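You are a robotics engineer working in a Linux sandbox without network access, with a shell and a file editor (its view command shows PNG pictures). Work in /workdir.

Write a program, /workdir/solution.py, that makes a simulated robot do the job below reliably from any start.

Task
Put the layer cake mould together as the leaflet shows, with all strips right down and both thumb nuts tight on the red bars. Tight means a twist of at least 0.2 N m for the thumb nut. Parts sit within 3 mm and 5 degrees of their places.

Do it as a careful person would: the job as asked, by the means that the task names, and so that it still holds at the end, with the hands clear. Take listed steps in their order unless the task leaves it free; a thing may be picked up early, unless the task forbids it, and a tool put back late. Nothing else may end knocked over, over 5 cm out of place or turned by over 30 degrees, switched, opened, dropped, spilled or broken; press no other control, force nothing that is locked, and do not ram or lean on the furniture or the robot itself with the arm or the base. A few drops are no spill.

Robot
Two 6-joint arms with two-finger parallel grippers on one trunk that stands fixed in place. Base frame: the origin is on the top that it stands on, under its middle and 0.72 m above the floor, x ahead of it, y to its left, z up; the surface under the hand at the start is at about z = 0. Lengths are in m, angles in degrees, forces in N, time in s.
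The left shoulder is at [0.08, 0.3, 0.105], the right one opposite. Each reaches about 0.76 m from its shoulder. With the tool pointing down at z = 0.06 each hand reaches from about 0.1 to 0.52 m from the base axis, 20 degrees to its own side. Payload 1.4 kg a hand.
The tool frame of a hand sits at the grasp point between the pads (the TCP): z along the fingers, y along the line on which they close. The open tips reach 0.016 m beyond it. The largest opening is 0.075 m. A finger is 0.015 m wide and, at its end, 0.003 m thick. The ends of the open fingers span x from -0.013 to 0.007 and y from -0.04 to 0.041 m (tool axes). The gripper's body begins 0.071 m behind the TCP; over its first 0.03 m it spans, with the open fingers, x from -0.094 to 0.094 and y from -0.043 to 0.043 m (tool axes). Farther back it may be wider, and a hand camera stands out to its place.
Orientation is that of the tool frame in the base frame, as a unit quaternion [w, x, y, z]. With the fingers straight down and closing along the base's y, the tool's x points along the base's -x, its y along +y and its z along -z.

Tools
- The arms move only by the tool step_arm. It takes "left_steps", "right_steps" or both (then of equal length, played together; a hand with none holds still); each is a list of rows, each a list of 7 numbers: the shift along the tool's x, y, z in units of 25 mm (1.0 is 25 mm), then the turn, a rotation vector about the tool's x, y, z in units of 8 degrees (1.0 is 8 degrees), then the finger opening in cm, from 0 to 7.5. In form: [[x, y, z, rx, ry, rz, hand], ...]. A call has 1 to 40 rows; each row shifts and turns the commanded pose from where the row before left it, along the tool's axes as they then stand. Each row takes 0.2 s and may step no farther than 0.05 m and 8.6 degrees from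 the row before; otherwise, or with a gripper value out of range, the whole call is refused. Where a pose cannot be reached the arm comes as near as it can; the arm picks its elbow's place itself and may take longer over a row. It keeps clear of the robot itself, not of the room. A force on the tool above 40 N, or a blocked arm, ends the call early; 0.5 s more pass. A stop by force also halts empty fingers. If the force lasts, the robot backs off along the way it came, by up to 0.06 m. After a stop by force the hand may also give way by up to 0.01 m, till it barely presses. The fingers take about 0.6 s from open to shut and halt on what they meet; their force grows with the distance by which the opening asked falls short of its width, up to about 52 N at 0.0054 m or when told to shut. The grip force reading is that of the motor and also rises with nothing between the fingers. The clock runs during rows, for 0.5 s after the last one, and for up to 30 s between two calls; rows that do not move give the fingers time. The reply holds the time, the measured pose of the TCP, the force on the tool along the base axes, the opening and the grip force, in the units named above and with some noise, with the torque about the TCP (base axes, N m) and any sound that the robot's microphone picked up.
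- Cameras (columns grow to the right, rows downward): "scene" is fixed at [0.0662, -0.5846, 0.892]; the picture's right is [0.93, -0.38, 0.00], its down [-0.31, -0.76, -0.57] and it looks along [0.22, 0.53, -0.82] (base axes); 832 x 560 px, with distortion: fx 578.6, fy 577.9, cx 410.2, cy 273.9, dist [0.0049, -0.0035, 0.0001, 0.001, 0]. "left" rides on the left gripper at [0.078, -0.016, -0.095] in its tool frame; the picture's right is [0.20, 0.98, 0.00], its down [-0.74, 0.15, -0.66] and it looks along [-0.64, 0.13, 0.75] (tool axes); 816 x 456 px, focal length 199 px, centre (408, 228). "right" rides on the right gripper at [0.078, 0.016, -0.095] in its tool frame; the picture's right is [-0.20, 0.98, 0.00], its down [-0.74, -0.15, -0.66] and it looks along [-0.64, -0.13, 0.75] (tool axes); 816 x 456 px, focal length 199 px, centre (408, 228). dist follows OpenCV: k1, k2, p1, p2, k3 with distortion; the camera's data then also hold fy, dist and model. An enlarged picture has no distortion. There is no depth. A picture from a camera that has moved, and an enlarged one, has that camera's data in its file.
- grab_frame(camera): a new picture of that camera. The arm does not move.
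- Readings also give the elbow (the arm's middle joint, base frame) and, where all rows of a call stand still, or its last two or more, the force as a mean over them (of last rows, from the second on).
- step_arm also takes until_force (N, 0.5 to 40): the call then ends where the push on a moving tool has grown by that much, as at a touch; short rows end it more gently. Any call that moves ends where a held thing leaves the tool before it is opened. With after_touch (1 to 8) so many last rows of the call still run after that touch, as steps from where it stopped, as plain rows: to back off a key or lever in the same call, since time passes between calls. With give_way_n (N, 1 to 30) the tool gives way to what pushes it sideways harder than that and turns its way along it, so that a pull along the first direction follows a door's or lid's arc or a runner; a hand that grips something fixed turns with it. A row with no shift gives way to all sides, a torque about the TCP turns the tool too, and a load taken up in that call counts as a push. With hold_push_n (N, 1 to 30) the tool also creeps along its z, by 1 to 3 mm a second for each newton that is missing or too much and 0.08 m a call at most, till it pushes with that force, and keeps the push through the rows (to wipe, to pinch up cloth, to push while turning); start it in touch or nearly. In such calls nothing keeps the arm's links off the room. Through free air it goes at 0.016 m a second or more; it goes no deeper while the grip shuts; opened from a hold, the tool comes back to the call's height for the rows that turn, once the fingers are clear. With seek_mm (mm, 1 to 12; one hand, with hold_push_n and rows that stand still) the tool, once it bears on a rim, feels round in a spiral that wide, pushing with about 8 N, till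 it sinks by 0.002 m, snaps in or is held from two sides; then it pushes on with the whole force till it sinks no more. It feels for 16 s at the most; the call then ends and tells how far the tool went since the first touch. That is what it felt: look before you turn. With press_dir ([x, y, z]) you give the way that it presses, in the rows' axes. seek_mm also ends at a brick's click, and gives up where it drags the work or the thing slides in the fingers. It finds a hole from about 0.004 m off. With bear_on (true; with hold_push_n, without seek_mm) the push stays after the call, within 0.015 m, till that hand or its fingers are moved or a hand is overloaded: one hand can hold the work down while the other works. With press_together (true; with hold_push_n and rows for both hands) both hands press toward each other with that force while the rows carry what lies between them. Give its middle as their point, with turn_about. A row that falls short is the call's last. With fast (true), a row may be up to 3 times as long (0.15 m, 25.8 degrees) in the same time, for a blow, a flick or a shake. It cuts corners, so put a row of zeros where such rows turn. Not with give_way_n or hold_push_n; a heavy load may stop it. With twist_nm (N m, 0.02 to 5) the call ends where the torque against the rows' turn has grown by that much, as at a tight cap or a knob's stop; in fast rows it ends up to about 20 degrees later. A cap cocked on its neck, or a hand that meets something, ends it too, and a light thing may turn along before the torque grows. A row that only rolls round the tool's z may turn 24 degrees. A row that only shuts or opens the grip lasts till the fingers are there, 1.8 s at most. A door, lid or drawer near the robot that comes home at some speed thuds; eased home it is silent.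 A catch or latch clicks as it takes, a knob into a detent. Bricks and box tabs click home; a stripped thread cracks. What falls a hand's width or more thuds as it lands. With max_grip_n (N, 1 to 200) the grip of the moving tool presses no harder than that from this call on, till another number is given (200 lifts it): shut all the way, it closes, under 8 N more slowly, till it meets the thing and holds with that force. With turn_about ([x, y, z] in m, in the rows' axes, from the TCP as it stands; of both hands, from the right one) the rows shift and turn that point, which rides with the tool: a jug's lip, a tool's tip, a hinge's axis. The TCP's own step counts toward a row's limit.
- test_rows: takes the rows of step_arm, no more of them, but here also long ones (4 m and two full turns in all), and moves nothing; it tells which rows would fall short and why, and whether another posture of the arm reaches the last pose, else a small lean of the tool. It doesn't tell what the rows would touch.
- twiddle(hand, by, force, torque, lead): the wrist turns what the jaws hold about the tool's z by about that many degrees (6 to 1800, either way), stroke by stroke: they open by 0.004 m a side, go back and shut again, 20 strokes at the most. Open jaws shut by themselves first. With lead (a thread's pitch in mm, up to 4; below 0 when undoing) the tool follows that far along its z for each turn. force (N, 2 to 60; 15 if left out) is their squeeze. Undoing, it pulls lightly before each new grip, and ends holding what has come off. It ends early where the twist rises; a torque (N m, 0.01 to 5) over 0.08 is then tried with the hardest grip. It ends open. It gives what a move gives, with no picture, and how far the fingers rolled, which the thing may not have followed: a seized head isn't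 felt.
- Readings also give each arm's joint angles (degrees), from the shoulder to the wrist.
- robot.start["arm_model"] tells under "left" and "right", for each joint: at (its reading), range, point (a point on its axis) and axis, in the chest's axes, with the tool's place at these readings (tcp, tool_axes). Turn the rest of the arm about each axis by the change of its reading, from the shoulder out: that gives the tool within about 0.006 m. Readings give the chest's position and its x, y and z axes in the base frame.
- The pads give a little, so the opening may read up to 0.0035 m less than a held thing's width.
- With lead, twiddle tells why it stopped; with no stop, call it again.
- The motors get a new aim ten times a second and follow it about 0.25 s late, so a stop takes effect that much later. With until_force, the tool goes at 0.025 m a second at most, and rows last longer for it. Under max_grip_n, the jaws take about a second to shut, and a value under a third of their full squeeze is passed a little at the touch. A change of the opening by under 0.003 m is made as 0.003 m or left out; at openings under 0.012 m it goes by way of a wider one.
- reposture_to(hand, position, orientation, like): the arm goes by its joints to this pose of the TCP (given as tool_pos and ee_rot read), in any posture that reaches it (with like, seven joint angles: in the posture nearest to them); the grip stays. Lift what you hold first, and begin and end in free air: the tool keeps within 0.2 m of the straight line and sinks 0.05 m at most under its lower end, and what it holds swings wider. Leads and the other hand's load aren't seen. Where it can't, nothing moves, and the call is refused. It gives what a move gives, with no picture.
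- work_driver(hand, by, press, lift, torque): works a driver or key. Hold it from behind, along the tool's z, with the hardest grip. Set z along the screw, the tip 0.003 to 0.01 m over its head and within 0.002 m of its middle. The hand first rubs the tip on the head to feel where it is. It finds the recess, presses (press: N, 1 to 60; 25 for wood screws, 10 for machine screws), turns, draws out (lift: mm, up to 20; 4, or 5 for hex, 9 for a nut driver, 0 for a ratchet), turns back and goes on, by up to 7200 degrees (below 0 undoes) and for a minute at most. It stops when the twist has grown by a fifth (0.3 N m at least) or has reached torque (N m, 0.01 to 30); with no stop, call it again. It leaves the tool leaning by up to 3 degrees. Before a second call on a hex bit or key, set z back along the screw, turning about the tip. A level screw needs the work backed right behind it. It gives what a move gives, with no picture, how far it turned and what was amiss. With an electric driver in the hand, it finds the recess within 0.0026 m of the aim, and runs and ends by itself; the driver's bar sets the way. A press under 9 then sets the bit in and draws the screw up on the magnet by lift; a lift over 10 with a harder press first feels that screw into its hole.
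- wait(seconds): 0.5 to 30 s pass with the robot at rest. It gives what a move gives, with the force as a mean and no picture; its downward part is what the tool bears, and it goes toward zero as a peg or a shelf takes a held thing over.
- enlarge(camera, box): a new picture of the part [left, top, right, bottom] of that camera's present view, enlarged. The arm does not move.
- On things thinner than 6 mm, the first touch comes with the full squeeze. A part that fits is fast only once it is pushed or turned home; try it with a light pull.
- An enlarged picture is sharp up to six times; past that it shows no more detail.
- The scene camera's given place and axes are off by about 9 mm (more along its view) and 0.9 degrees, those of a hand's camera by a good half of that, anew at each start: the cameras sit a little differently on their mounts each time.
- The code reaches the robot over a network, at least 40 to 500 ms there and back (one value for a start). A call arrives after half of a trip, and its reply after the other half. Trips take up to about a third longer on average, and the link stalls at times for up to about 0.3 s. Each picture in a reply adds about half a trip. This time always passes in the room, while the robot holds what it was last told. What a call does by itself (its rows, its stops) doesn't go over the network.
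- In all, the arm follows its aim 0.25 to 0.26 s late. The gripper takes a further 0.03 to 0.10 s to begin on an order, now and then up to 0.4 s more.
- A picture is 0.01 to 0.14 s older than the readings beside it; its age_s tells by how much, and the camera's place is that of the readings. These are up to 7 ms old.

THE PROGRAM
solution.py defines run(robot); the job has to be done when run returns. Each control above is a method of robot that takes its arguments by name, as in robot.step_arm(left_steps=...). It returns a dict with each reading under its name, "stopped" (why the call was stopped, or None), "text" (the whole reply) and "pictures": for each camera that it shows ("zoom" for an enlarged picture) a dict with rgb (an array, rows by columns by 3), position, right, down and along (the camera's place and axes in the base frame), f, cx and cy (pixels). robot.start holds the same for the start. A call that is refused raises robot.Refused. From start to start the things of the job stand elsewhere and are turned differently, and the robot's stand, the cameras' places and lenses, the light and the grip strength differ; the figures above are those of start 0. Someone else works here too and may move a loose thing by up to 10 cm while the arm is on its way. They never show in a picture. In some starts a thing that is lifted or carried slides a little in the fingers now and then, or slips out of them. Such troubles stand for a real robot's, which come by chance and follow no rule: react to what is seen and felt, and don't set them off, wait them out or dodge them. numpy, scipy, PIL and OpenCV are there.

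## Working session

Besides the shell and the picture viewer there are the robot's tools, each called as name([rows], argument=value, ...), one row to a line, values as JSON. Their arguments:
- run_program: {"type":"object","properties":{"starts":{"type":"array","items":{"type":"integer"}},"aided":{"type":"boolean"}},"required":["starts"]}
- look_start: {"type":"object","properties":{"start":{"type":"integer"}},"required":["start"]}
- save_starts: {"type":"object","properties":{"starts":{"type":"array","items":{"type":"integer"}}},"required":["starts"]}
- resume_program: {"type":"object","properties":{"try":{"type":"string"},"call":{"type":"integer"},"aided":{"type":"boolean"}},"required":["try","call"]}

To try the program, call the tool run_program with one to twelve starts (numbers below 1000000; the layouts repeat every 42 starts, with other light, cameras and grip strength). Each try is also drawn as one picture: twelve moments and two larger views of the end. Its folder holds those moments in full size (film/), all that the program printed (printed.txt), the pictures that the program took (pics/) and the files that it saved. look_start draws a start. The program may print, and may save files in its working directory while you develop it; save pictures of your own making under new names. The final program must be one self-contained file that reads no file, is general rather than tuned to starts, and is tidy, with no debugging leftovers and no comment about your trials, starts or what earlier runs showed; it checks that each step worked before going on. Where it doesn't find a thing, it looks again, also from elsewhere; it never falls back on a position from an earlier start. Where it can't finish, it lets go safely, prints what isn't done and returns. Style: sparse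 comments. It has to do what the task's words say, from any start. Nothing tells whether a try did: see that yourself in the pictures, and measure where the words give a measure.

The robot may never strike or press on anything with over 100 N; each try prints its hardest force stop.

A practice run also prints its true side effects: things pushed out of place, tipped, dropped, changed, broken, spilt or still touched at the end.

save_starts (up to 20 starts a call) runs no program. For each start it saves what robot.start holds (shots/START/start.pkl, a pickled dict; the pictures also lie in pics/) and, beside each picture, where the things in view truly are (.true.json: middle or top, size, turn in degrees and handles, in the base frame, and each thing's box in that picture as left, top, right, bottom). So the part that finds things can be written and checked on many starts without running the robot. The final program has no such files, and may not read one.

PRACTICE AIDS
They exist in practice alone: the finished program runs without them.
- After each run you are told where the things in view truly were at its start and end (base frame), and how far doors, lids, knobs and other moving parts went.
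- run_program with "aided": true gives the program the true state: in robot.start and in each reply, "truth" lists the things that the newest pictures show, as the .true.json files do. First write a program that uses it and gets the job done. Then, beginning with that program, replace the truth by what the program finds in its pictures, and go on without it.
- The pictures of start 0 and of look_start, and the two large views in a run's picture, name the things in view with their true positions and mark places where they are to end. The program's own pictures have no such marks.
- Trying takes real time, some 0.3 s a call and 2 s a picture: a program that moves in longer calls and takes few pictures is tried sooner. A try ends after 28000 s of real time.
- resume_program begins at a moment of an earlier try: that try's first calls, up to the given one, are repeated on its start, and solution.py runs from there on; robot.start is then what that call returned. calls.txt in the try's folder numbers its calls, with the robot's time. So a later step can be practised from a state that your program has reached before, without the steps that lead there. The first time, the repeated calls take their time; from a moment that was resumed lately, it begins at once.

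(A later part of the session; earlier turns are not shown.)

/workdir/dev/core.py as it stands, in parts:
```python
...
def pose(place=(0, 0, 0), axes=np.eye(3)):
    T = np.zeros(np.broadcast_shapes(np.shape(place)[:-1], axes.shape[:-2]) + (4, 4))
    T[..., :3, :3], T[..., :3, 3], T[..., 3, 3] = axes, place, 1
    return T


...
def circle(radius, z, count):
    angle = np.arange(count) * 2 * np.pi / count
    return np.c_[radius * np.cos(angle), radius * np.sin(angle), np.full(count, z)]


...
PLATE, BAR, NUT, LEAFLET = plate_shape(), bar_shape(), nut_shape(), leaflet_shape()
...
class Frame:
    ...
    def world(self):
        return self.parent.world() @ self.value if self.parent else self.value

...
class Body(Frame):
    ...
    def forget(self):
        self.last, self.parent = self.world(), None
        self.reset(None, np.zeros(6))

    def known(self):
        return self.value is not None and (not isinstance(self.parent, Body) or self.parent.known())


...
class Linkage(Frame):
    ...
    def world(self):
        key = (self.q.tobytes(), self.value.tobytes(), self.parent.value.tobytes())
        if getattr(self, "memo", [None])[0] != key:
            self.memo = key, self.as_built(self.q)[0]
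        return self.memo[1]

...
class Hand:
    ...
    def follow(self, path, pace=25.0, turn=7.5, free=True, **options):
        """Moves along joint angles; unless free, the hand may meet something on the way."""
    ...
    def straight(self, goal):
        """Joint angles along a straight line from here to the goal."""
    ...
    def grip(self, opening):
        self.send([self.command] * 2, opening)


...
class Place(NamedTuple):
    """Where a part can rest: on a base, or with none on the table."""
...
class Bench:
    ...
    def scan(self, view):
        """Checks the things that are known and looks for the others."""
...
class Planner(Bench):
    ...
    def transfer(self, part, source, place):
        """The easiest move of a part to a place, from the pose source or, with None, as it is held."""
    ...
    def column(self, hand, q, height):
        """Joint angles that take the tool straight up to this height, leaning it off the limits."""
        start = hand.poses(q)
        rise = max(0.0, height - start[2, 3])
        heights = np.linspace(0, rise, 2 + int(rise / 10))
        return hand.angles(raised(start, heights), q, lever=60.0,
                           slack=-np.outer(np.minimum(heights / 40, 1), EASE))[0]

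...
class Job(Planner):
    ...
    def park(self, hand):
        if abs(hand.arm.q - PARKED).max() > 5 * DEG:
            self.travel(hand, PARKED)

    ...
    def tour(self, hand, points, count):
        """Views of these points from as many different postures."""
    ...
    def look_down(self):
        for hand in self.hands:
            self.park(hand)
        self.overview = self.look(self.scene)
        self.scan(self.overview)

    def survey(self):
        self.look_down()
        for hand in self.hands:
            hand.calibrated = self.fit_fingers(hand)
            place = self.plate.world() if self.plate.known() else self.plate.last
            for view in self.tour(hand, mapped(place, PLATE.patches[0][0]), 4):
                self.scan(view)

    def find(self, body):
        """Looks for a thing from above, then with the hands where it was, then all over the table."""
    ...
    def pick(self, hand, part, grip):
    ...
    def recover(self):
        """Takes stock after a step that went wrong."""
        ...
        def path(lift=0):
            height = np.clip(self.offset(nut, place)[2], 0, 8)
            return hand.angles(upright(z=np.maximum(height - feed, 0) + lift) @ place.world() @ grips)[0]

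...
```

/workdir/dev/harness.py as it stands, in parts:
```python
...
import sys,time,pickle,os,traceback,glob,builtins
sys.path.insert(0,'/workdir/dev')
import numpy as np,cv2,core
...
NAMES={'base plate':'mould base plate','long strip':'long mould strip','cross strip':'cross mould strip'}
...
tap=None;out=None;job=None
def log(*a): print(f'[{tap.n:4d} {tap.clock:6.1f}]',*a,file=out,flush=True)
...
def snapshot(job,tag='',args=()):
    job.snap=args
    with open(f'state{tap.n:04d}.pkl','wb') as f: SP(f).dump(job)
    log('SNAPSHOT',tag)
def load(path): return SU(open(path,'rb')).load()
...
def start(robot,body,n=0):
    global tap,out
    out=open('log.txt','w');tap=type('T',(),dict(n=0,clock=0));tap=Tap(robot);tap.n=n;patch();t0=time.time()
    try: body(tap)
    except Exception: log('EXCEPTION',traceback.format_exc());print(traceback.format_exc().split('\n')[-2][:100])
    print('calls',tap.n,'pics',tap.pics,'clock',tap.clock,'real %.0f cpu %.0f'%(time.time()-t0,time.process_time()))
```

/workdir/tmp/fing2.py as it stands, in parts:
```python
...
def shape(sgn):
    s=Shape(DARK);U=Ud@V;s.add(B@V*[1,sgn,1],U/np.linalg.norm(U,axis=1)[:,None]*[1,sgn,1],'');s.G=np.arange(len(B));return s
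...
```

```bash
cd /workdir/runs; for r in 023_start8 035_start18 035_start24 036_start19 036_start25; do echo == $r; grep -B6 -A14 "left the tool; the commanded pose is now the measured one \[" $r/log.txt | cut -c1-190 | head -24; done; ls 0*/log.txt | wc -l; grep -c "TRACK-WIDE" 03[56]*/log.txt
```

```text
== 023_start8
[ 375  782.4]   follow right miss [-0.27  0.19 -0.21  0.11  0.23  1.23] [-2.02 -0.77  0.25  0.1  -0.22 -1.5 ] F [-2.  -5.3  0.7]
[ 375  782.4] 1 j6 -96.5 lag [ 0.17  0.62 -0.95  0.71  0.82  1.55] [-0.05, 0.04, 0.19] gap 27.0 
[ 376  783.8]   follow right miss [-0.28 -0.2   0.2  -0.97  0.14  5.15] [-1.69 -0.9   0.12 -0.97 -0.1  -5.42] F [-1.3 -1.9 -0.3]
[ 376  783.8] 2 j6 -90.4 lag [-0.33  0.23 -0.54  0.08  0.93  5.46] [0.05, 0.18, 0.78] gap 27.0 
[ 377  785.2]   follow right miss [-0.66 -0.22  0.26 -0.74  0.37  4.6 ] [-3.95 -1.03  0.1  -0.76 -0.2  -5.25] F [-3.1 -2.6  1.9]
[ 378  785.2] 3 j6 -80.1 lag [-0.72  0.22 -0.48 -0.39  1.16  4.92] [0.02, 0.05, 0.78] gap 28.2 (-16.0, 123.0, [0.22, -0.046, 0.039])
[ 379  788.2]    text step_arm stopped in row 2 (right hand): the held thing left the tool; the commanded pose is now the measured one ['stopped in row 2 (right hand): the held thing left th
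[ 379  788.2]   follow right miss [-0.93 -0.05  0.53  1.16  4.77  0.31] [-20.27   0.21   1.19  -0.49  -5.    -1.33] F [-0.6  0.   0.9]
[ 379  788.2] 4 j6 -66.3 lag [ 0.19 -0.22 -0.14  0.7   0.39 -0.02] [0.01, 0.07, -0.01] gap 0.0 
[ 380  789.7]   follow right miss [-0.98  0.04  0.42  1.49  3.36 -0.46] [-17.14   1.21   0.63  -0.29  -3.84  -0.59] F [-6.4  1.2 -0.8]
[ 380  789.7] 5 j6 -56.2 lag [-1.04  0.47 -0.32  2.54  4.15 -0.15] [0.06, 0.08, 0.06] gap 0.0 
[ 381  791.1]   follow right miss [-0.94 -0.31  0.76  1.33  3.17 -0.61] [-16.73   2.95   0.72  -0.89  -3.49  -0.39] F [-6.1  1.  -2.3]
[ 381  791.1] 6 j6 -46.9 lag [-1.    0.13  0.02  2.38  3.96 -0.3 ] [0.07, 0.18, 0.07] gap 0.0 
[ 382  792.5]   follow right miss [-0.87 -0.18  0.6   1.66  3.2  -0.33] [-16.45   4.8    0.8   -1.26  -3.57  -0.62] F [-5.4  1.7 -1.6]
[ 383  792.5] 7 j6 -38.2 lag [-0.93  0.25 -0.14  2.71  3.99 -0.01] [0.09, 0.09, 0.05] gap 0.0 (-16.0, 123.0, [0.221, -0.047, 0.039])
[ 384  794.9]   follow right miss [-0.84 -0.19  0.55  1.91  2.88 -0.83] [-15.61   6.34   0.9   -1.44  -3.34  -0.08] F [-6.4 -1.1 -2.8]
[ 384  794.9] 8 j6 -28.8 lag [-0.9   0.24 -0.18  2.96  3.67 -0.52] [0.13, -0.01, 0.01] gap 0.0 
[ 385  796.4]   follow right miss [-0.75 -0.25  0.64  1.94  2.8  -0.74] [-14.7    7.83   0.65  -1.83  -3.11  -0.09] F [-6.7  0.1 -3.1]
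[ 385  796.4] 9 j6 -20.1 lag [-0.81  0.19 -0.1   2.99  3.59 -0.43] [0.09, 0.08, 0.04] gap 0.0 
[ 386  797.8]   follow right miss [-0.72  0.12  0.12  2.58  2.51 -0.81] [-13.44   8.98   0.99  -1.91  -3.22   0.01] F [-2.9  2.7  1.3]
[ 386  797.8] 10 j6 -11.3 lag [-0.78  0.55  0.5   3.63  3.31 -0.5 ] [0.04, 0.14, 0.05] gap 0.0 
== 035_start18
[ 112  195.6]   follow left miss [-0.1  -0.21 -0.01 -0.18 -0.14  0.04] [ 0.64 -0.52  0.6   0.17  0.39  0.13] F [-0.7 -0.5  2.1] gap 20.2
[ 113  195.6]   confirm left long strip holder blur 1.1 sup 0.62 chi 2 moved [ 0.13 -0.07  0.01 -0.02 -0.01 -0.01] l0.67/144 l0.48/138 l0.69/195
[ 113  195.6]   settle left [ 0.62 -0.23  0.58  0.25  0.36  0.09]
[ 114  198.3]   follow left miss [-0.08 -0.32 -0.12 -0.02  0.05 -0.06] [ 0.38 -1.01  1.55  0.35  0.29  0.01] F [ 1.2 -0.7  1.7] gap 20.2
[ 115  199.8]   grip left 0 gap 4.2 51.3
[ 116  201.6]   follow left miss [ 0.    0.16  0.18 -0.03 -0.12 -0.13] [-0.42  0.77 -1.3  -0.3  -0.14 -0.13] F [ 0.2  0.3 -2.2] gap 4.2
[ 117  203.3] TEXT step_arm stopped in row 4 (left hand): the held thing left the tool; the commanded pose is now the measured one []
[ 117  203.3] PRINT Once more: the left arm was held up
[ 117  203.3] SNAPSHOT recover
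[ 119  205.9]   grip left 15.0 gap 15.0 0.0
[ 120  207.1] SNAPSHOT install
[ 121  209.1]   swing left [-30. -25. 113.  75.  90.   0.] miss [-0.01  0.3  -0.22  0.18  0.01  0.2 ] sag [0. 0. 0. 0. 0. 0.]
[ 122  210.3]   follow left miss [ 0.06 -0.5   0.1   0.01  0.14  0.19] [-0.7  -0.11  1.03  0.12  0.39  0.13] F [-1.1 -3.1 -5.2] gap 15.0
[ 123  210.3]   CONFIRM-NOT scene base plate blur 0.6 sup 0.48 chi 91 moved [ 0.  0. -0.  0. -0.  0.] b0.31/693 l0.61/256 l0.66/259
[ 123  210.3]   confirm scene cross strip holder blur 0.2 sup 0.73 chi 3 moved [ 0.04  0.18  0.    0.01  0.01 -0.02] c0.66/115 c0.73/202 c0.74/202 c0.69/185
[ 123  210.3]   confirm scene clamp bar blur 0.2 sup 0.84 chi 6 moved [-0.14  0.54 -0.01  0.   -0.02  0.04] c0.84/238
[ 123  210.3]   confirm scene clamp bar blur 0.4 sup 0.84 chi 15 moved [ 0.32 -1.03 -0.08 -0.    0.03 -0.07] c0.84/238
[ 123  210.3]   CONFIRM-NOT scene thumb nut blur 0.4 sup 0.00 chi 0 moved [ 0.  0.  0. -0.  0. -0.] t0.00/112
[ 123  210.3] plan long strip 0.58 left lean 0 [-15.5   0.   44. ] to base plate [ 0.  67.5  9. ]
[ 124  214.7]   swing left [ 51.73  -3.94 108.1   74.13  91.02 -44.28] miss [ 0.16 -0.04 -0.01  0.63  0.19 -0.17] sag [0. 0. 0. 0. 0. 0.]
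[ 125  215.9]   follow left miss [ 0.15 -0.14  0.03  0.17  0.29  0.23] [-0.79  0.52  0.63  0.18 -0.24  0.08] F [-0.9  1.3 -1.3] gap 15.0
== 035_start24
[ 111  162.0]   follow left miss [-0.07 -0.35  0.17 -0.2   0.02 -0.16] [-0.06 -0.42  0.34  0.26  0.27 -0.12] F [1.1 0.2 2.5] gap 19.9
[ 112  162.0]   confirm left long strip holder blur 0.9 sup 0.76 chi 3 moved [ 0.28 -0.32  0.   -0.   -0.   -0.16] l0.85/122 l0.77/236 l0.69/251
[ 112  162.0]   settle left [ 0.23  0.04  0.26  0.24  0.26 -0.34]
[ 113  164.3]   follow left miss [ 0.01 -0.49 -0.23  0.13 -0.01 -0.05] [ 1.13 -0.7   2.34  0.36  0.45 -0.1 ] F [ 1.2 -0.5  2.2] gap 19.9
[ 114  165.6]   grip left 0 gap 4.2 56.9
[ 115  167.2]   follow left miss [ 0.13 -0.28 -0.02  0.2   0.02  0.16] [-0.04  0.73  1.01  0.07  0.06  0.02] F [-0.2  1.  -3.2] gap 3.9
[ 116  169.3] TEXT step_arm stopped in row 4 (left hand): the held thing left the tool; the commanded pose is now the measured one []
[ 116  169.3] PRINT Once more: the left arm was held up
[ 116  169.3] SNAPSHOT recover
[ 118  171.6]   grip left 15.0 gap 15.1 0.1
[ 119  172.6] SNAPSHOT install
[ 120  174.2]   swing left [-30. -25. 113.  75.  90.   0.] miss [ 0.02  0.27 -0.29  0.44 -0.02  0.3 ] sag [0. 0. 0. 0. 0. 0.]
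[ 121  175.3]   follow left miss [ 0.14 -0.25 -0.23  0.25 -0.04  0.08] [-0.17  0.66  1.75 -0.08  0.23 -0.05] F [-1.3 -1.6 -2.7] gap 15.1
[ 122  175.3]   confirm scene base plate blur 0.3 sup 0.75 chi 36 moved [ 0.47 -1.65  0.    0.   -0.01  0.27] b0.76/845 l0.74/254 l0.73/253
[ 122  175.3]   confirm scene cross strip holder blur 0.1 sup 0.63 chi 0 moved [ 0.07 -0.27  0.    0.    0.01 -0.03] c0.60/155 c0.52/194 c0.61/194 c0.60/194
[ 122  175.3]   confirm scene clamp bar blur 0.2 sup 0.79 chi 0 moved [ 0.02 -0.02 -0.01 -0.01 -0.    0.02] c0.79/238
[ 122  175.3]   confirm scene clamp bar blur 0.2 sup 0.84 chi 0 moved [-0.08  0.13 -0.02  0.01  0.    0.01] c0.84/238
[ 122  175.3]   confirm scene thumb nut blur 0.2 sup 0.82 chi 1 moved [ 0.16 -0.06 -0.02 -0.   -0.    0.01] t0.82/110
[ 122  175.3]   confirm scene thumb nut blur 0.2 sup 0.82 chi 0 moved [ 0.08 -0.03 -0.01  0.    0.    0.01] t0.82/108
[ 123  179.2]   swing left [ 60. -25.  82.  78.  90.  45.] miss [ 0.14  0.29 -0.07  0.23  0.37  0.2 ] sag [0. 0. 0. 0. 0. 0.]
[ 124  180.2]   follow left miss [-0.54 -0.59  0.45 -0.06 -0.54 -0.1 ] [-0.71 -1.52  1.53 -0.28  0.03  0.29] F [2.3 2.1 0.3] gap 15.1
--
[ 471  745.8]   follow right miss [ 0.14  0.37 -0.25 -0.02  0.27 -0.04] [ 0.42  0.96 -1.27  0.04 -0.29  0.18] F [-1.2 -0.1  1.8] gap 44.0
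[ 472  745.8]   confirm right thumb nut blur 1.2 sup 0.78 chi 0 moved [-0.04 -0.5  -0.    0.01  0.    0.01] t0.78/107
== 036_start19
[ 437  758.5]   follow right miss [ 0.53 -0.69 -0.44  0.2   0.66  1.77] [ 0.46  0.81  5.81 -0.73 -0.86 -1.23] F [2.7 2.6 1.9] gap 44.1
[ 438  758.5]   confirm right base plate blur 1.3 sup 0.71 chi 2 moved [-0.02  0.18  0.   -0.    0.    0.02] b0.64/232 c0.61/141 c0.80/167 t0.69/108 l0.75/148 l0.60/154 l0.54/90 l0.27/46 c0.
[ 438  758.5] stroke thumb nut off [ 0.63  0.56 -0.96  3.45 -1.16 -0.66] F [2.7 2.6 1.9] gap 44.1 truth [0.333, -0.177, 0.071] -38.0 0 [0.063, 0.079]
[ 438  758.5] bar clamp bar off [ 0.67  0.05 -0.12 -0.32 -0.05 -0.16] F [2.7 2.6 1.9] gap 44.1 truth [0.332, -0.177, 0.055] -26.0 0 [0.047, 0.063]
[ 438  758.5]   settle right [ 0.89  0.76  6.   -0.76 -0.82 -1.17]
[ 439  760.5]   grip right 0 gap 28.7 50.9
[ 440  768.5] TEXT step_arm stopped in row 26 (right hand): the held thing left the tool; the commanded pose is now the measured one []
[ 440  768.5]   follow right miss [-12.72 -11.71  14.42   1.37   2.81 145.26] [  18.74    8.1     1.96   -6.54   -1.07 -157.98] F [-0.6  0.2 -0.4] gap 0.0
[ 442  771.1]   grip right 44 gap 44.1 0.0
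[ 443  773.4]   follow right miss [ 0.51 -1.13  0.03 -0.95 -0.5   0.07] [ 3.03  5.45  5.12 -2.1   0.02  0.44] F [4.3 2.2 1.9] gap 44.1
[ 444  773.4]   confirm right base plate blur 1.4 sup 0.70 chi 8 moved [-0.75 -0.22  0.   -0.   -0.   -0.12] b0.64/223 c0.60/150 c0.79/161 t0.69/97 l0.78/151 l0.62/154 l0.52/86 l0.11/44 c0.6
[ 444  773.4] stroke thumb nut off [ 0.6   0.63 -0.9   3.4  -1.28 -0.67] F [4.3 2.2 1.9] gap 44.1 truth [0.332, -0.178, 0.071] -69.0 0 [0.063, 0.079]
[ 444  773.4] bar clamp bar off [ 0.67  0.06 -0.12 -0.31 -0.04 -0.47] F [4.3 2.2 1.9] gap 44.1 truth [0.331, -0.178, 0.055] -26.0 0 [0.047, 0.063]
[ 445  776.7]   settle right [ 0.58  2.57 -0.9  -0.68  0.13 -0.03]
[ 446  777.9]   grip right 0 gap 27.0 51.2
[ 447  779.0] TEXT step_arm stopped in row 3 (right hand): the torque grew by the amount asked; the commanded pose is now the measured one []
[ 447  779.0]   follow right miss [-15.51  -2.06   2.5   -0.7   -0.39 211.18] [ -2.17   1.24  -0.81  -0.69  -0.29 133.31] F [3.9 3.9 3.6] gap 27.0
[ 449  781.3]   grip right 44 gap 44.1 0.1
[ 450  782.6]   follow right miss [-0.07  0.3  -0.88  0.34  0.33  2.02] [-1.92  0.88  2.63 -0.15 -0.37 -2.09] F [2.3 0.9 1.9] gap 44.1
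[ 451  782.6]   confirm right base plate blur 1.1 sup 0.71 chi 7 moved [ 0.22  0.59  0.   -0.    0.    0.08] b0.64/271 c0.64/144 c0.80/171 t0.66/108 l0.82/151 l0.64/154 l0.58/101 l0.21/45 c0
[ 451  782.6] stroke thumb nut off [ 0.57  0.65 -0.99  3.4  -1.45 -0.68] F [2.3 0.9 1.9] gap 44.1 truth [0.332, -0.178, 0.071] -72.0 0 [0.063, 0.079]
== 036_start25
[  82  141.3]   follow left miss [ 0.02 -0.24  0.05  0.07  0.04  0.28] [-0.07 -0.18  0.58 -0.1   0.09  0.27] F [0.2 0.9 2.3] gap 20.1
[  83  141.3]   confirm left long strip holder blur 0.9 sup 0.69 chi 3 moved [-0.01 -0.    0.01 -0.    0.01  0.01] l0.52/150 l0.78/210 l0.72/136 l0.66/177
[  83  141.3]   settle left [-0.22 -0.12  0.6  -0.28 -0.01  0.21]
[  84  143.8]   follow left miss [ 0.12 -0.19  0.13 -0.08 -0.   -0.07] [-0.49 -0.11  0.12 -0.14  0.06 -0.17] F [-0.2 -0.8  2.1] gap 20.1
[  85  145.4]   grip left 0 gap 4.0 54.0
[  86  147.3]   follow left miss [-0.03  0.63 -0.44  0.25  0.13 -0.19] [ 0.75  0.38 -0.28  0.46 -0.06 -0.2 ] F [ 0.8 -0.4 -2.6] gap 4.0
[  87  150.1] TEXT step_arm stopped in row 5 (left hand): the held thing left the tool; the commanded pose is now the measured one []
[  87  150.1] PRINT Once more: stopped in row 5 (left hand): the held thing left the tool; the commanded pose is now the measured one
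[  87  150.1] SNAPSHOT recover
[  89  152.5]   grip left 15.0 gap 14.9 0.1
[  90  153.6] SNAPSHOT install
[  91  155.0]   swing left [-30. -25. 113.  75.  90.   0.] miss [-0.16  0.38 -0.22 -0.09  0.06  0.11] sag [0. 0. 0. 0. 0. 0.]
[  92  156.1]   follow left miss [ 0.21 -0.32 -0.08  0.04  0.09  0.  ] [-0.02  0.35  1.18  0.04  0.35 -0.21] F [-2.9 -0.4 -4.5] gap 14.9
[  93  156.1]   confirm scene base plate blur 0.3 sup 0.78 chi 25 moved [ 0.37 -1.54 -0.02 -0.02  0.01 -0.3 ] b0.83/909 l0.70/269
[  93  156.1]   confirm scene long strip holder blur 0.4 sup 0.87 chi 6 moved [-0.15 -0.08 -0.01 -0.    0.   -0.2 ] l0.84/260 l0.87/229 l0.88/229
[  93  156.1]   confirm scene clamp bar blur 0.4 sup 0.42 chi 2 moved [ 0.31 -0.09 -0.08  0.   -0.02  0.02] c0.42/136
[  93  156.1]   confirm scene thumb nut blur 0.2 sup 0.85 chi 0 moved [0.07 0.19 0.02 0.   0.   0.01] t0.85/109
[  93  156.1]   confirm scene thumb nut blur 0.2 sup 0.85 chi 0 moved [-0.08 -0.    0.01 -0.    0.    0.  ] t0.85/111
[  94  159.8]   swing left [-30. -25.  82.  78.  90. -75.] miss [-0.07  0.75 -0.42  0.52 -0.12 -0.1 ] sag [0. 0. 0. 0. 0. 0.]
[  95  161.1]   follow left miss [ 0.18 -0.63  0.59 -0.28  0.32  0.3 ] [-0.52  1.49  1.1   0.36 -0.11  0.16] F [ 2.6 -0.9  2.7] gap 14.9
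[  96  161.1]   confirm left base plate blur 1.4 sup 0.82 chi 3 moved [ 0.12  0.08  0.01  0.01 -0.01 -0.02] b0.81/836 l0.83/274
71
035_start14/log.txt:7
035_start17/log.txt:6
035_start18/log.txt:20
035_start19/log.txt:7
035_start21/log.txt:4
035_start22/log.txt:2
035_start23/log.txt:13
035_start24/log.txt:1
035_start25/log.txt:3
035_start26/log.txt:1
035_start5/log.txt:6
035_start7/log.txt:9
036_start14/log.txt:9
036_start19/log.txt:15
036_start25/log.txt:1
036_start27/log.txt:22
036_start28/log.txt:17
036_start29/log.txt:7
036_start30/log.txt:4
036_start31/log.txt:2
036_start32/log.txt:7
036_start33/log.txt:12
036_start35/log.txt:1
036_start36/log.txt:54
```

View /workdir/runs/036_start25/film.png

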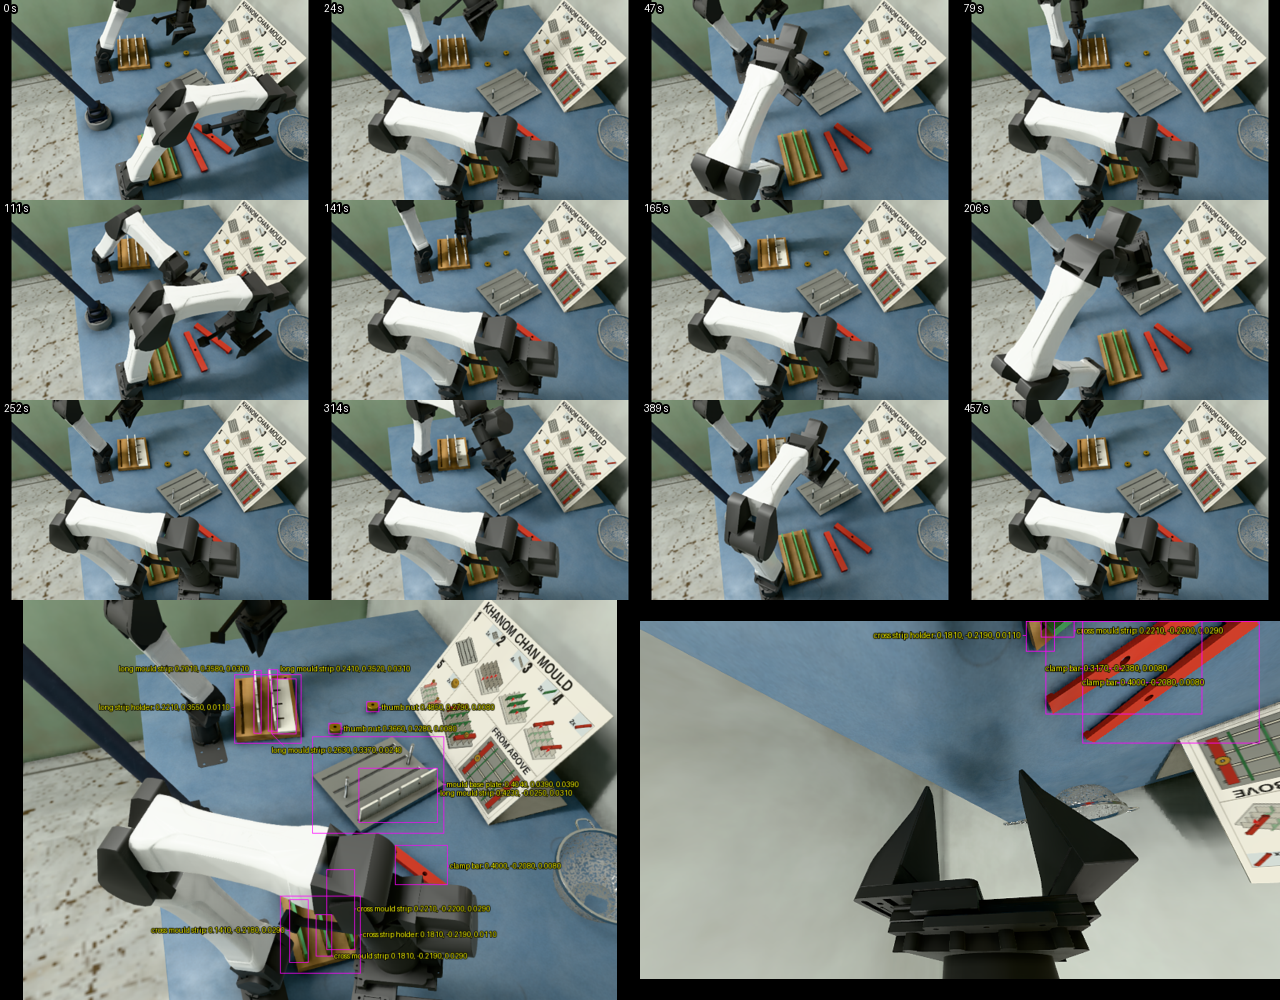

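```bash
cd /workdir/runs; for r in 035_start18 035_start24; do echo == $r; grep -E "PRINT|plan|released|left the tool" $r/log.txt | cut -c1-200 | head -16; done; cat 036_start25/printed.txt; ls 036_start25/pics | head -8; cat /workdir/tmp/p2.py; python - <<'EOF'
import json,glob
f=sorted(glob.glob('/workdir/shots/0/pics/*.true.json'))[0]
print(f); d=json.load(open(f)); print(json.dumps(d)[:1500])
EOF
```

```text
== 035_start18
[  39   62.0] plan long strip 1.65 right lean 15 [-19.85   0.    43.43] to base plate [  0.  -67.5   9. ]
[  68  115.9] released long strip off [-0.13 -0.1   0.18 -0.1   0.09  0.05] F [ 0.1  0.4 -2.6] gap 20.2 truth [0.252, -0.162, 0.031] -148.0 0 [0.009, 0.053]
[  68  115.9] plan long strip 0.67 left lean 0 [-15.5   0.   44. ] to base plate [  0.  -22.5   9. ]
[ 105  181.6] released long strip off [ 0.24 -0.5  -0.25 -0.28 -0.04 -0.06] F [-2.7  5.6 -1.6] gap 20.2 truth [0.228, -0.124, 0.031] 32.0 0 [0.009, 0.053]
[ 105  181.6] plan long strip 0.59 left lean 0 [-15.5   0.   44. ] to base plate [ 0.  67.5  9. ]
[ 117  203.3] TEXT step_arm stopped in row 4 (left hand): the held thing left the tool; the commanded pose is now the measured one []
[ 117  203.3] PRINT Once more: the left arm was held up
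[ 123  210.3] plan long strip 0.58 left lean 0 [-15.5   0.   44. ] to base plate [ 0.  67.5  9. ]
[ 128  219.0] PRINT Once more: the long strip holder is not where it was
[ 140  238.0] plan long strip 0.96 left lean 10 [17.77 -0.   43.89] to base plate [ 0.  67.5  9. ]
[ 156  259.5] PRINT Once more: the long strip has slid in the fingers
[ 158  269.8] plan long strip 0.24 left lean 7 [23.89 -0.11 40.25] to base plate [ 0.  67.5  9. ]
[ 181  306.6] released long strip off [-0.35  0.51 -0.26  0.14  0.02  0.1 ] F [-0.9  1.9 -3.4] gap 20.2 truth [0.18, -0.047, 0.031] -148.0 0 [0.009, 0.053]
[ 181  306.6] plan long strip 0.71 left lean 5 [16.63 -0.   43.99] to base plate [ 0.  22.5  9. ]
[ 214  372.7] released long strip off [ 0.04  2.65 -0.84  2.91  0.26  0.27] F [-1.1 -0.6 -2.7] gap 20.2 truth [0.204, -0.085, 0.031] -148.0 0 [0.009, 0.053]
[ 214  372.7] plan long strip 0.51 right lean 0 [15.5 -0.  44. ] to base plate [ 0.  22.5  9. ]
== 035_start24
[  39   56.7] plan long strip 1.22 left lean 10 [-18.75   0.    43.72] to base plate [  0.  -67.5   9. ]
[  71  104.8] released long strip off [-0.38  0.01 -0.02  0.41  0.01 -0.  ] F [-3.1  6.6 -1.4] gap 19.9 truth [0.272, -0.121, 0.031] -103.0 0 [0.009, 0.053]
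[  71  104.8] plan long strip 1.06 left lean 5 [-17.63   0.    43.91] to base plate [ 0.  67.5  9. ]
[ 104  150.5] released long strip off [ 0.57 -0.07 -0.2  -0.02 -0.06 -0.08] F [-0.7  1.7 -3.3] gap 19.9 truth [0.14, -0.093, 0.031] -103.0 0 [0.009, 0.053]
[ 104  150.5] plan long strip 0.95 left lean 5 [-17.63   0.    43.91] to base plate [  0.  -22.5   9. ]
[ 116  169.3] TEXT step_arm stopped in row 4 (left hand): the held thing left the tool; the commanded pose is now the measured one []
[ 116  169.3] PRINT Once more: the left arm was held up
[ 128  185.1] plan long strip 0.95 left lean 5 [-17.63   0.    43.91] to base plate [  0.  -22.5   9. ]
[ 156  220.7] released long strip off [-0.67 -0.3   0.01  0.08 -0.02  0.02] F [-4.5 11.2 -3.1] gap 19.9 truth [0.228, -0.111, 0.031] -103.0 0 [0.009, 0.053]
[ 156  220.7] plan long strip 0.89 left lean 5 [-17.63   0.    43.91] to base plate [ 0.  22.5  9. ]
[ 188  262.0] released long strip off [-0.52 -0.03 -0.01 -0.09  0.01 -0.03] F [-0.4  1.  -3.1] gap 19.9 truth [0.184, -0.101, 0.031] -103.0 0 [0.009, 0.053]
[ 188  262.0] plan cross strip 0.69 right lean 5 [-1.63  0.   41.91] to base plate [56.  0. 13.]
[ 222  310.3] released cross strip off [-0.18 -0.33 -0.17  0.06 -0.02 -0.08] F [-0.3 -0.4 -2.2] gap 19.9 truth [0.218, -0.053, 0.033] -13.0 0 [0.013, 0.053]
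[ 222  310.3] plan cross strip 0.64 right lean 5 [-1.63  0.   41.91] to base plate [ 0.  0. 13.]
[ 257  360.4] released cross strip off [-0.43 -0.07 -0.21  0.04  0.04  0.1 ] F [-1.7 -0.2 -3.6] gap 19.9 truth [0.205, -0.107, 0.033] -13.0 0 [0.013, 0.053]
[ 257  360.4] plan cross strip 0.59 right lean 5 [-1.63  0.   41.91] to base plate [-56.   0.  13.]
calls 295 pics 83 clock 457.1 real 787 cpu 124
000_left.json
000_left.png
000_right.json
000_right.png
000_scene.json
000_scene.png
008_scene.json
008_scene.png
from d1 import *
import sys
def world(i,rng=None):
    r=R();r.start=pickle.load(open(f'/workdir/shots/{i}/start.pkl','rb'));B=Planner(r);tr=truth(i)
    for sh in (PLATE,LONG_RACK,CROSS_RACK,BAR,NUT,LEAFLET):
        for b,t in zip([b for b in B.loose if b.shape is sh],[t for t in tr if t['name']==NAMES[sh]]):
            b.value=upright(t['centre'][0]*1e3,t['centre'][1]*1e3,0,t['yaw']*DEG)
            if sh is LEAFLET: b.value=upright(t['centre'][0]*1e3,t['centre'][1]*1e3,0,((t['yaw']+180)%180-90)*DEG)@upright(-96.5)
    if not B.leaflet.known(): B.leaflet.value=upright(600,B.plate.value[1,3])
    B.overview=B.view(B.scene,picture=r.start['pictures']['scene'])
    for h in B.hands:
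        h.arm.q=PARKED.copy()
        if rng: h.arm.value=np.r_[rng.normal(size=6)*[2,1.2,1.5,3,.5,3],np.zeros(6)]*DEG
    return B
def lean(G): return np.arcsin(np.hypot(*G[:2,2]))/DEG
if __name__=='__main__':
  for i in eval(sys.argv[1]):
    B=world(i);s=f'{i:2d} ';t0=time.time()
    for parts in (B.longs,B.crosses,B.bars,B.nuts):
        parts=[p for p in parts if p.known()];places=list(B.places[parts[0].shape]) if parts else [];s+='||'
        while parts:
            costs=np.array([[B.transfer(p,p.world(),pl).cost for pl in places] for p in parts])
            rows,cols=linear_sum_assignment(np.minimum(costs,20));h=costs[rows,cols].argmax()
            part,place=parts.pop(rows[h]),places.pop(cols[h])
            for k in range(3):
                try: m=B.plan(part,place)
                except Trouble: s+=' ***';part.parent,part.value=place;break
                s+=' %.1f%s%.0f'%(m.cost,m.hand.side[0],lean(m.grip));part.parent,part.value=m.place
                if m.place.base is place.base and norm(m.place.value[:3,3]-place.value[:3,3])<1: break
                s+='>'
            if part.shape is NUT:
                try: h,G=B.stroke(part,place);s+='(%s %d %.0f)'%(h.side[0],len(G),lean(G[0]))
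                except Trouble: s+='(***)'
    print(s,'%.0f'%(time.time()-t0),flush=True)
/workdir/shots/0/pics/000_left.true.json
{"time_s": 0.0, "things": [{"name": "mould base plate", "centre": [0.263, -0.048, 0.039], "size": [0.23, 0.18, 0.077], "yaw": -108.0, "tilt": 0, "foot_top_z": [0.0, 0.077], "box": [0, 0, 110, 56]}, {"name": "long mould strip", "centre": [0.209, 0.3, 0.031], "size": [0.204, 0.005, 0.044], "yaw": -118.0, "tilt": 0, "foot_top_z": [0.009, 0.053]}, {"name": "long mould strip", "centre": [0.244, 0.282, 0.031], "size": [0.204, 0.005, 0.044], "yaw": -118.0, "tilt": 0, "foot_top_z": [0.009, 0.053], "box": [515, 0, 576, 54]}, {"name": "long mould strip", "centre": [0.279, 0.263, 0.031], "size": [0.204, 0.005, 0.044], "yaw": -118.0, "tilt": 0, "foot_top_z": [0.009, 0.053], "box": [425, 0, 514, 108]}, {"name": "long mould strip", "centre": [0.315, 0.244, 0.031], "size": [0.204, 0.005, 0.044], "yaw": -118.0, "tilt": 0, "foot_top_z": [0.009, 0.053], "box": [332, 0, 468, 148]}, {"name": "cross mould strip", "centre": [0.191, -0.357, 0.029], "size": [0.166, 0.005, 0.04], "yaw": -60.0, "tilt": 0, "foot_top_z": [0.009, 0.049]}, {"name": "cross mould strip", "centre": [0.225, -0.337, 0.029], "size": [0.166, 0.005, 0.04], "yaw": -60.0, "tilt": 0, "foot_top_z": [0.009, 0.049]}, {"name": "cross mould strip", "centre": [0.26, -0.317, 0.029], "size": [0.166, 0.005, 0.04], "yaw": -60.0, "tilt": 0, "foot_top_z": [0.009, 0.049]}, {"name": "clamp bar", "centre": [0.429, -0.336, 0.008], "size": [0.16, 0.022, 0.016], "yaw": 66.0, "tilt": 0, "foot_top_z": [0.0, 0.016]}, {"name": "clamp bar", "centre": [0.5
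```

```bash
cd /workdir; cat > solution.py <<'EOF'
import sys; sys.path.insert(0,'/workdir/dev')
import harness as H
import core, numpy as np
from core import *
def body(robot):
    job=Job(robot); job.survey()
    rng=np.random.default_rng(int(abs(job.plate.world()[:2,3].sum())*100))
    dropped=[]
    for parts in (job.longs,job.crosses,job.bars,job.nuts):
        try:
            part=parts[rng.integers(len(parts))]
            job.find(part.parent or part)
            move=job.transfer(part,part.world(),Place(part.parent,part.value))
            if move.cost==np.inf: continue
            hand=move.hand
            job.pick(hand,part,move.grip)
            up=job.column(hand,hand.arm.q,rng.uniform(120,150))
            hand.follow(up,25)
            side=np.r_[rng.normal(size=2)*3,0]
            hand.follow(hand.straight(pose(side)@hand.tool.world()),10)
            hand.grip(hand.gap+9)
            part.forget(); hand.held=None; dropped.append(part)
            job.look_down()
            for h in sorted(job.hands,key=lambda h:norm(h.arm.stand[:3,3]-part.last[:3,3]))[:1]:
                for view in job.tour(h,part.last[:3,3]*(1,1,0)+circle(100,0,12),2):
                    job.scan(view)
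                    job.truth=H.tap.truth
                    H.snapshot(job,'view',(part,view))
            c=part.last[:3,3]
            ts=[t for t in H.tap.truth if t['name']==H.NAMES.get(part.shape.name,part.shape.name)]
            H.log('DROPPED',part.shape.name,'known',part.known(),'from',c,[(t['centre'],t['yaw'],t['tilt'],t['foot_top_z']) for t in ts if t['tilt']>2 or part.shape in (BAR,NUT)])
        except (Trouble,robot.Refused) as e:
            H.log('FAILED',e); job.recover()
    for h in job.hands: job.park(h)
def run(robot): H.start(robot,body)
EOF
```

```text
(no output)
```

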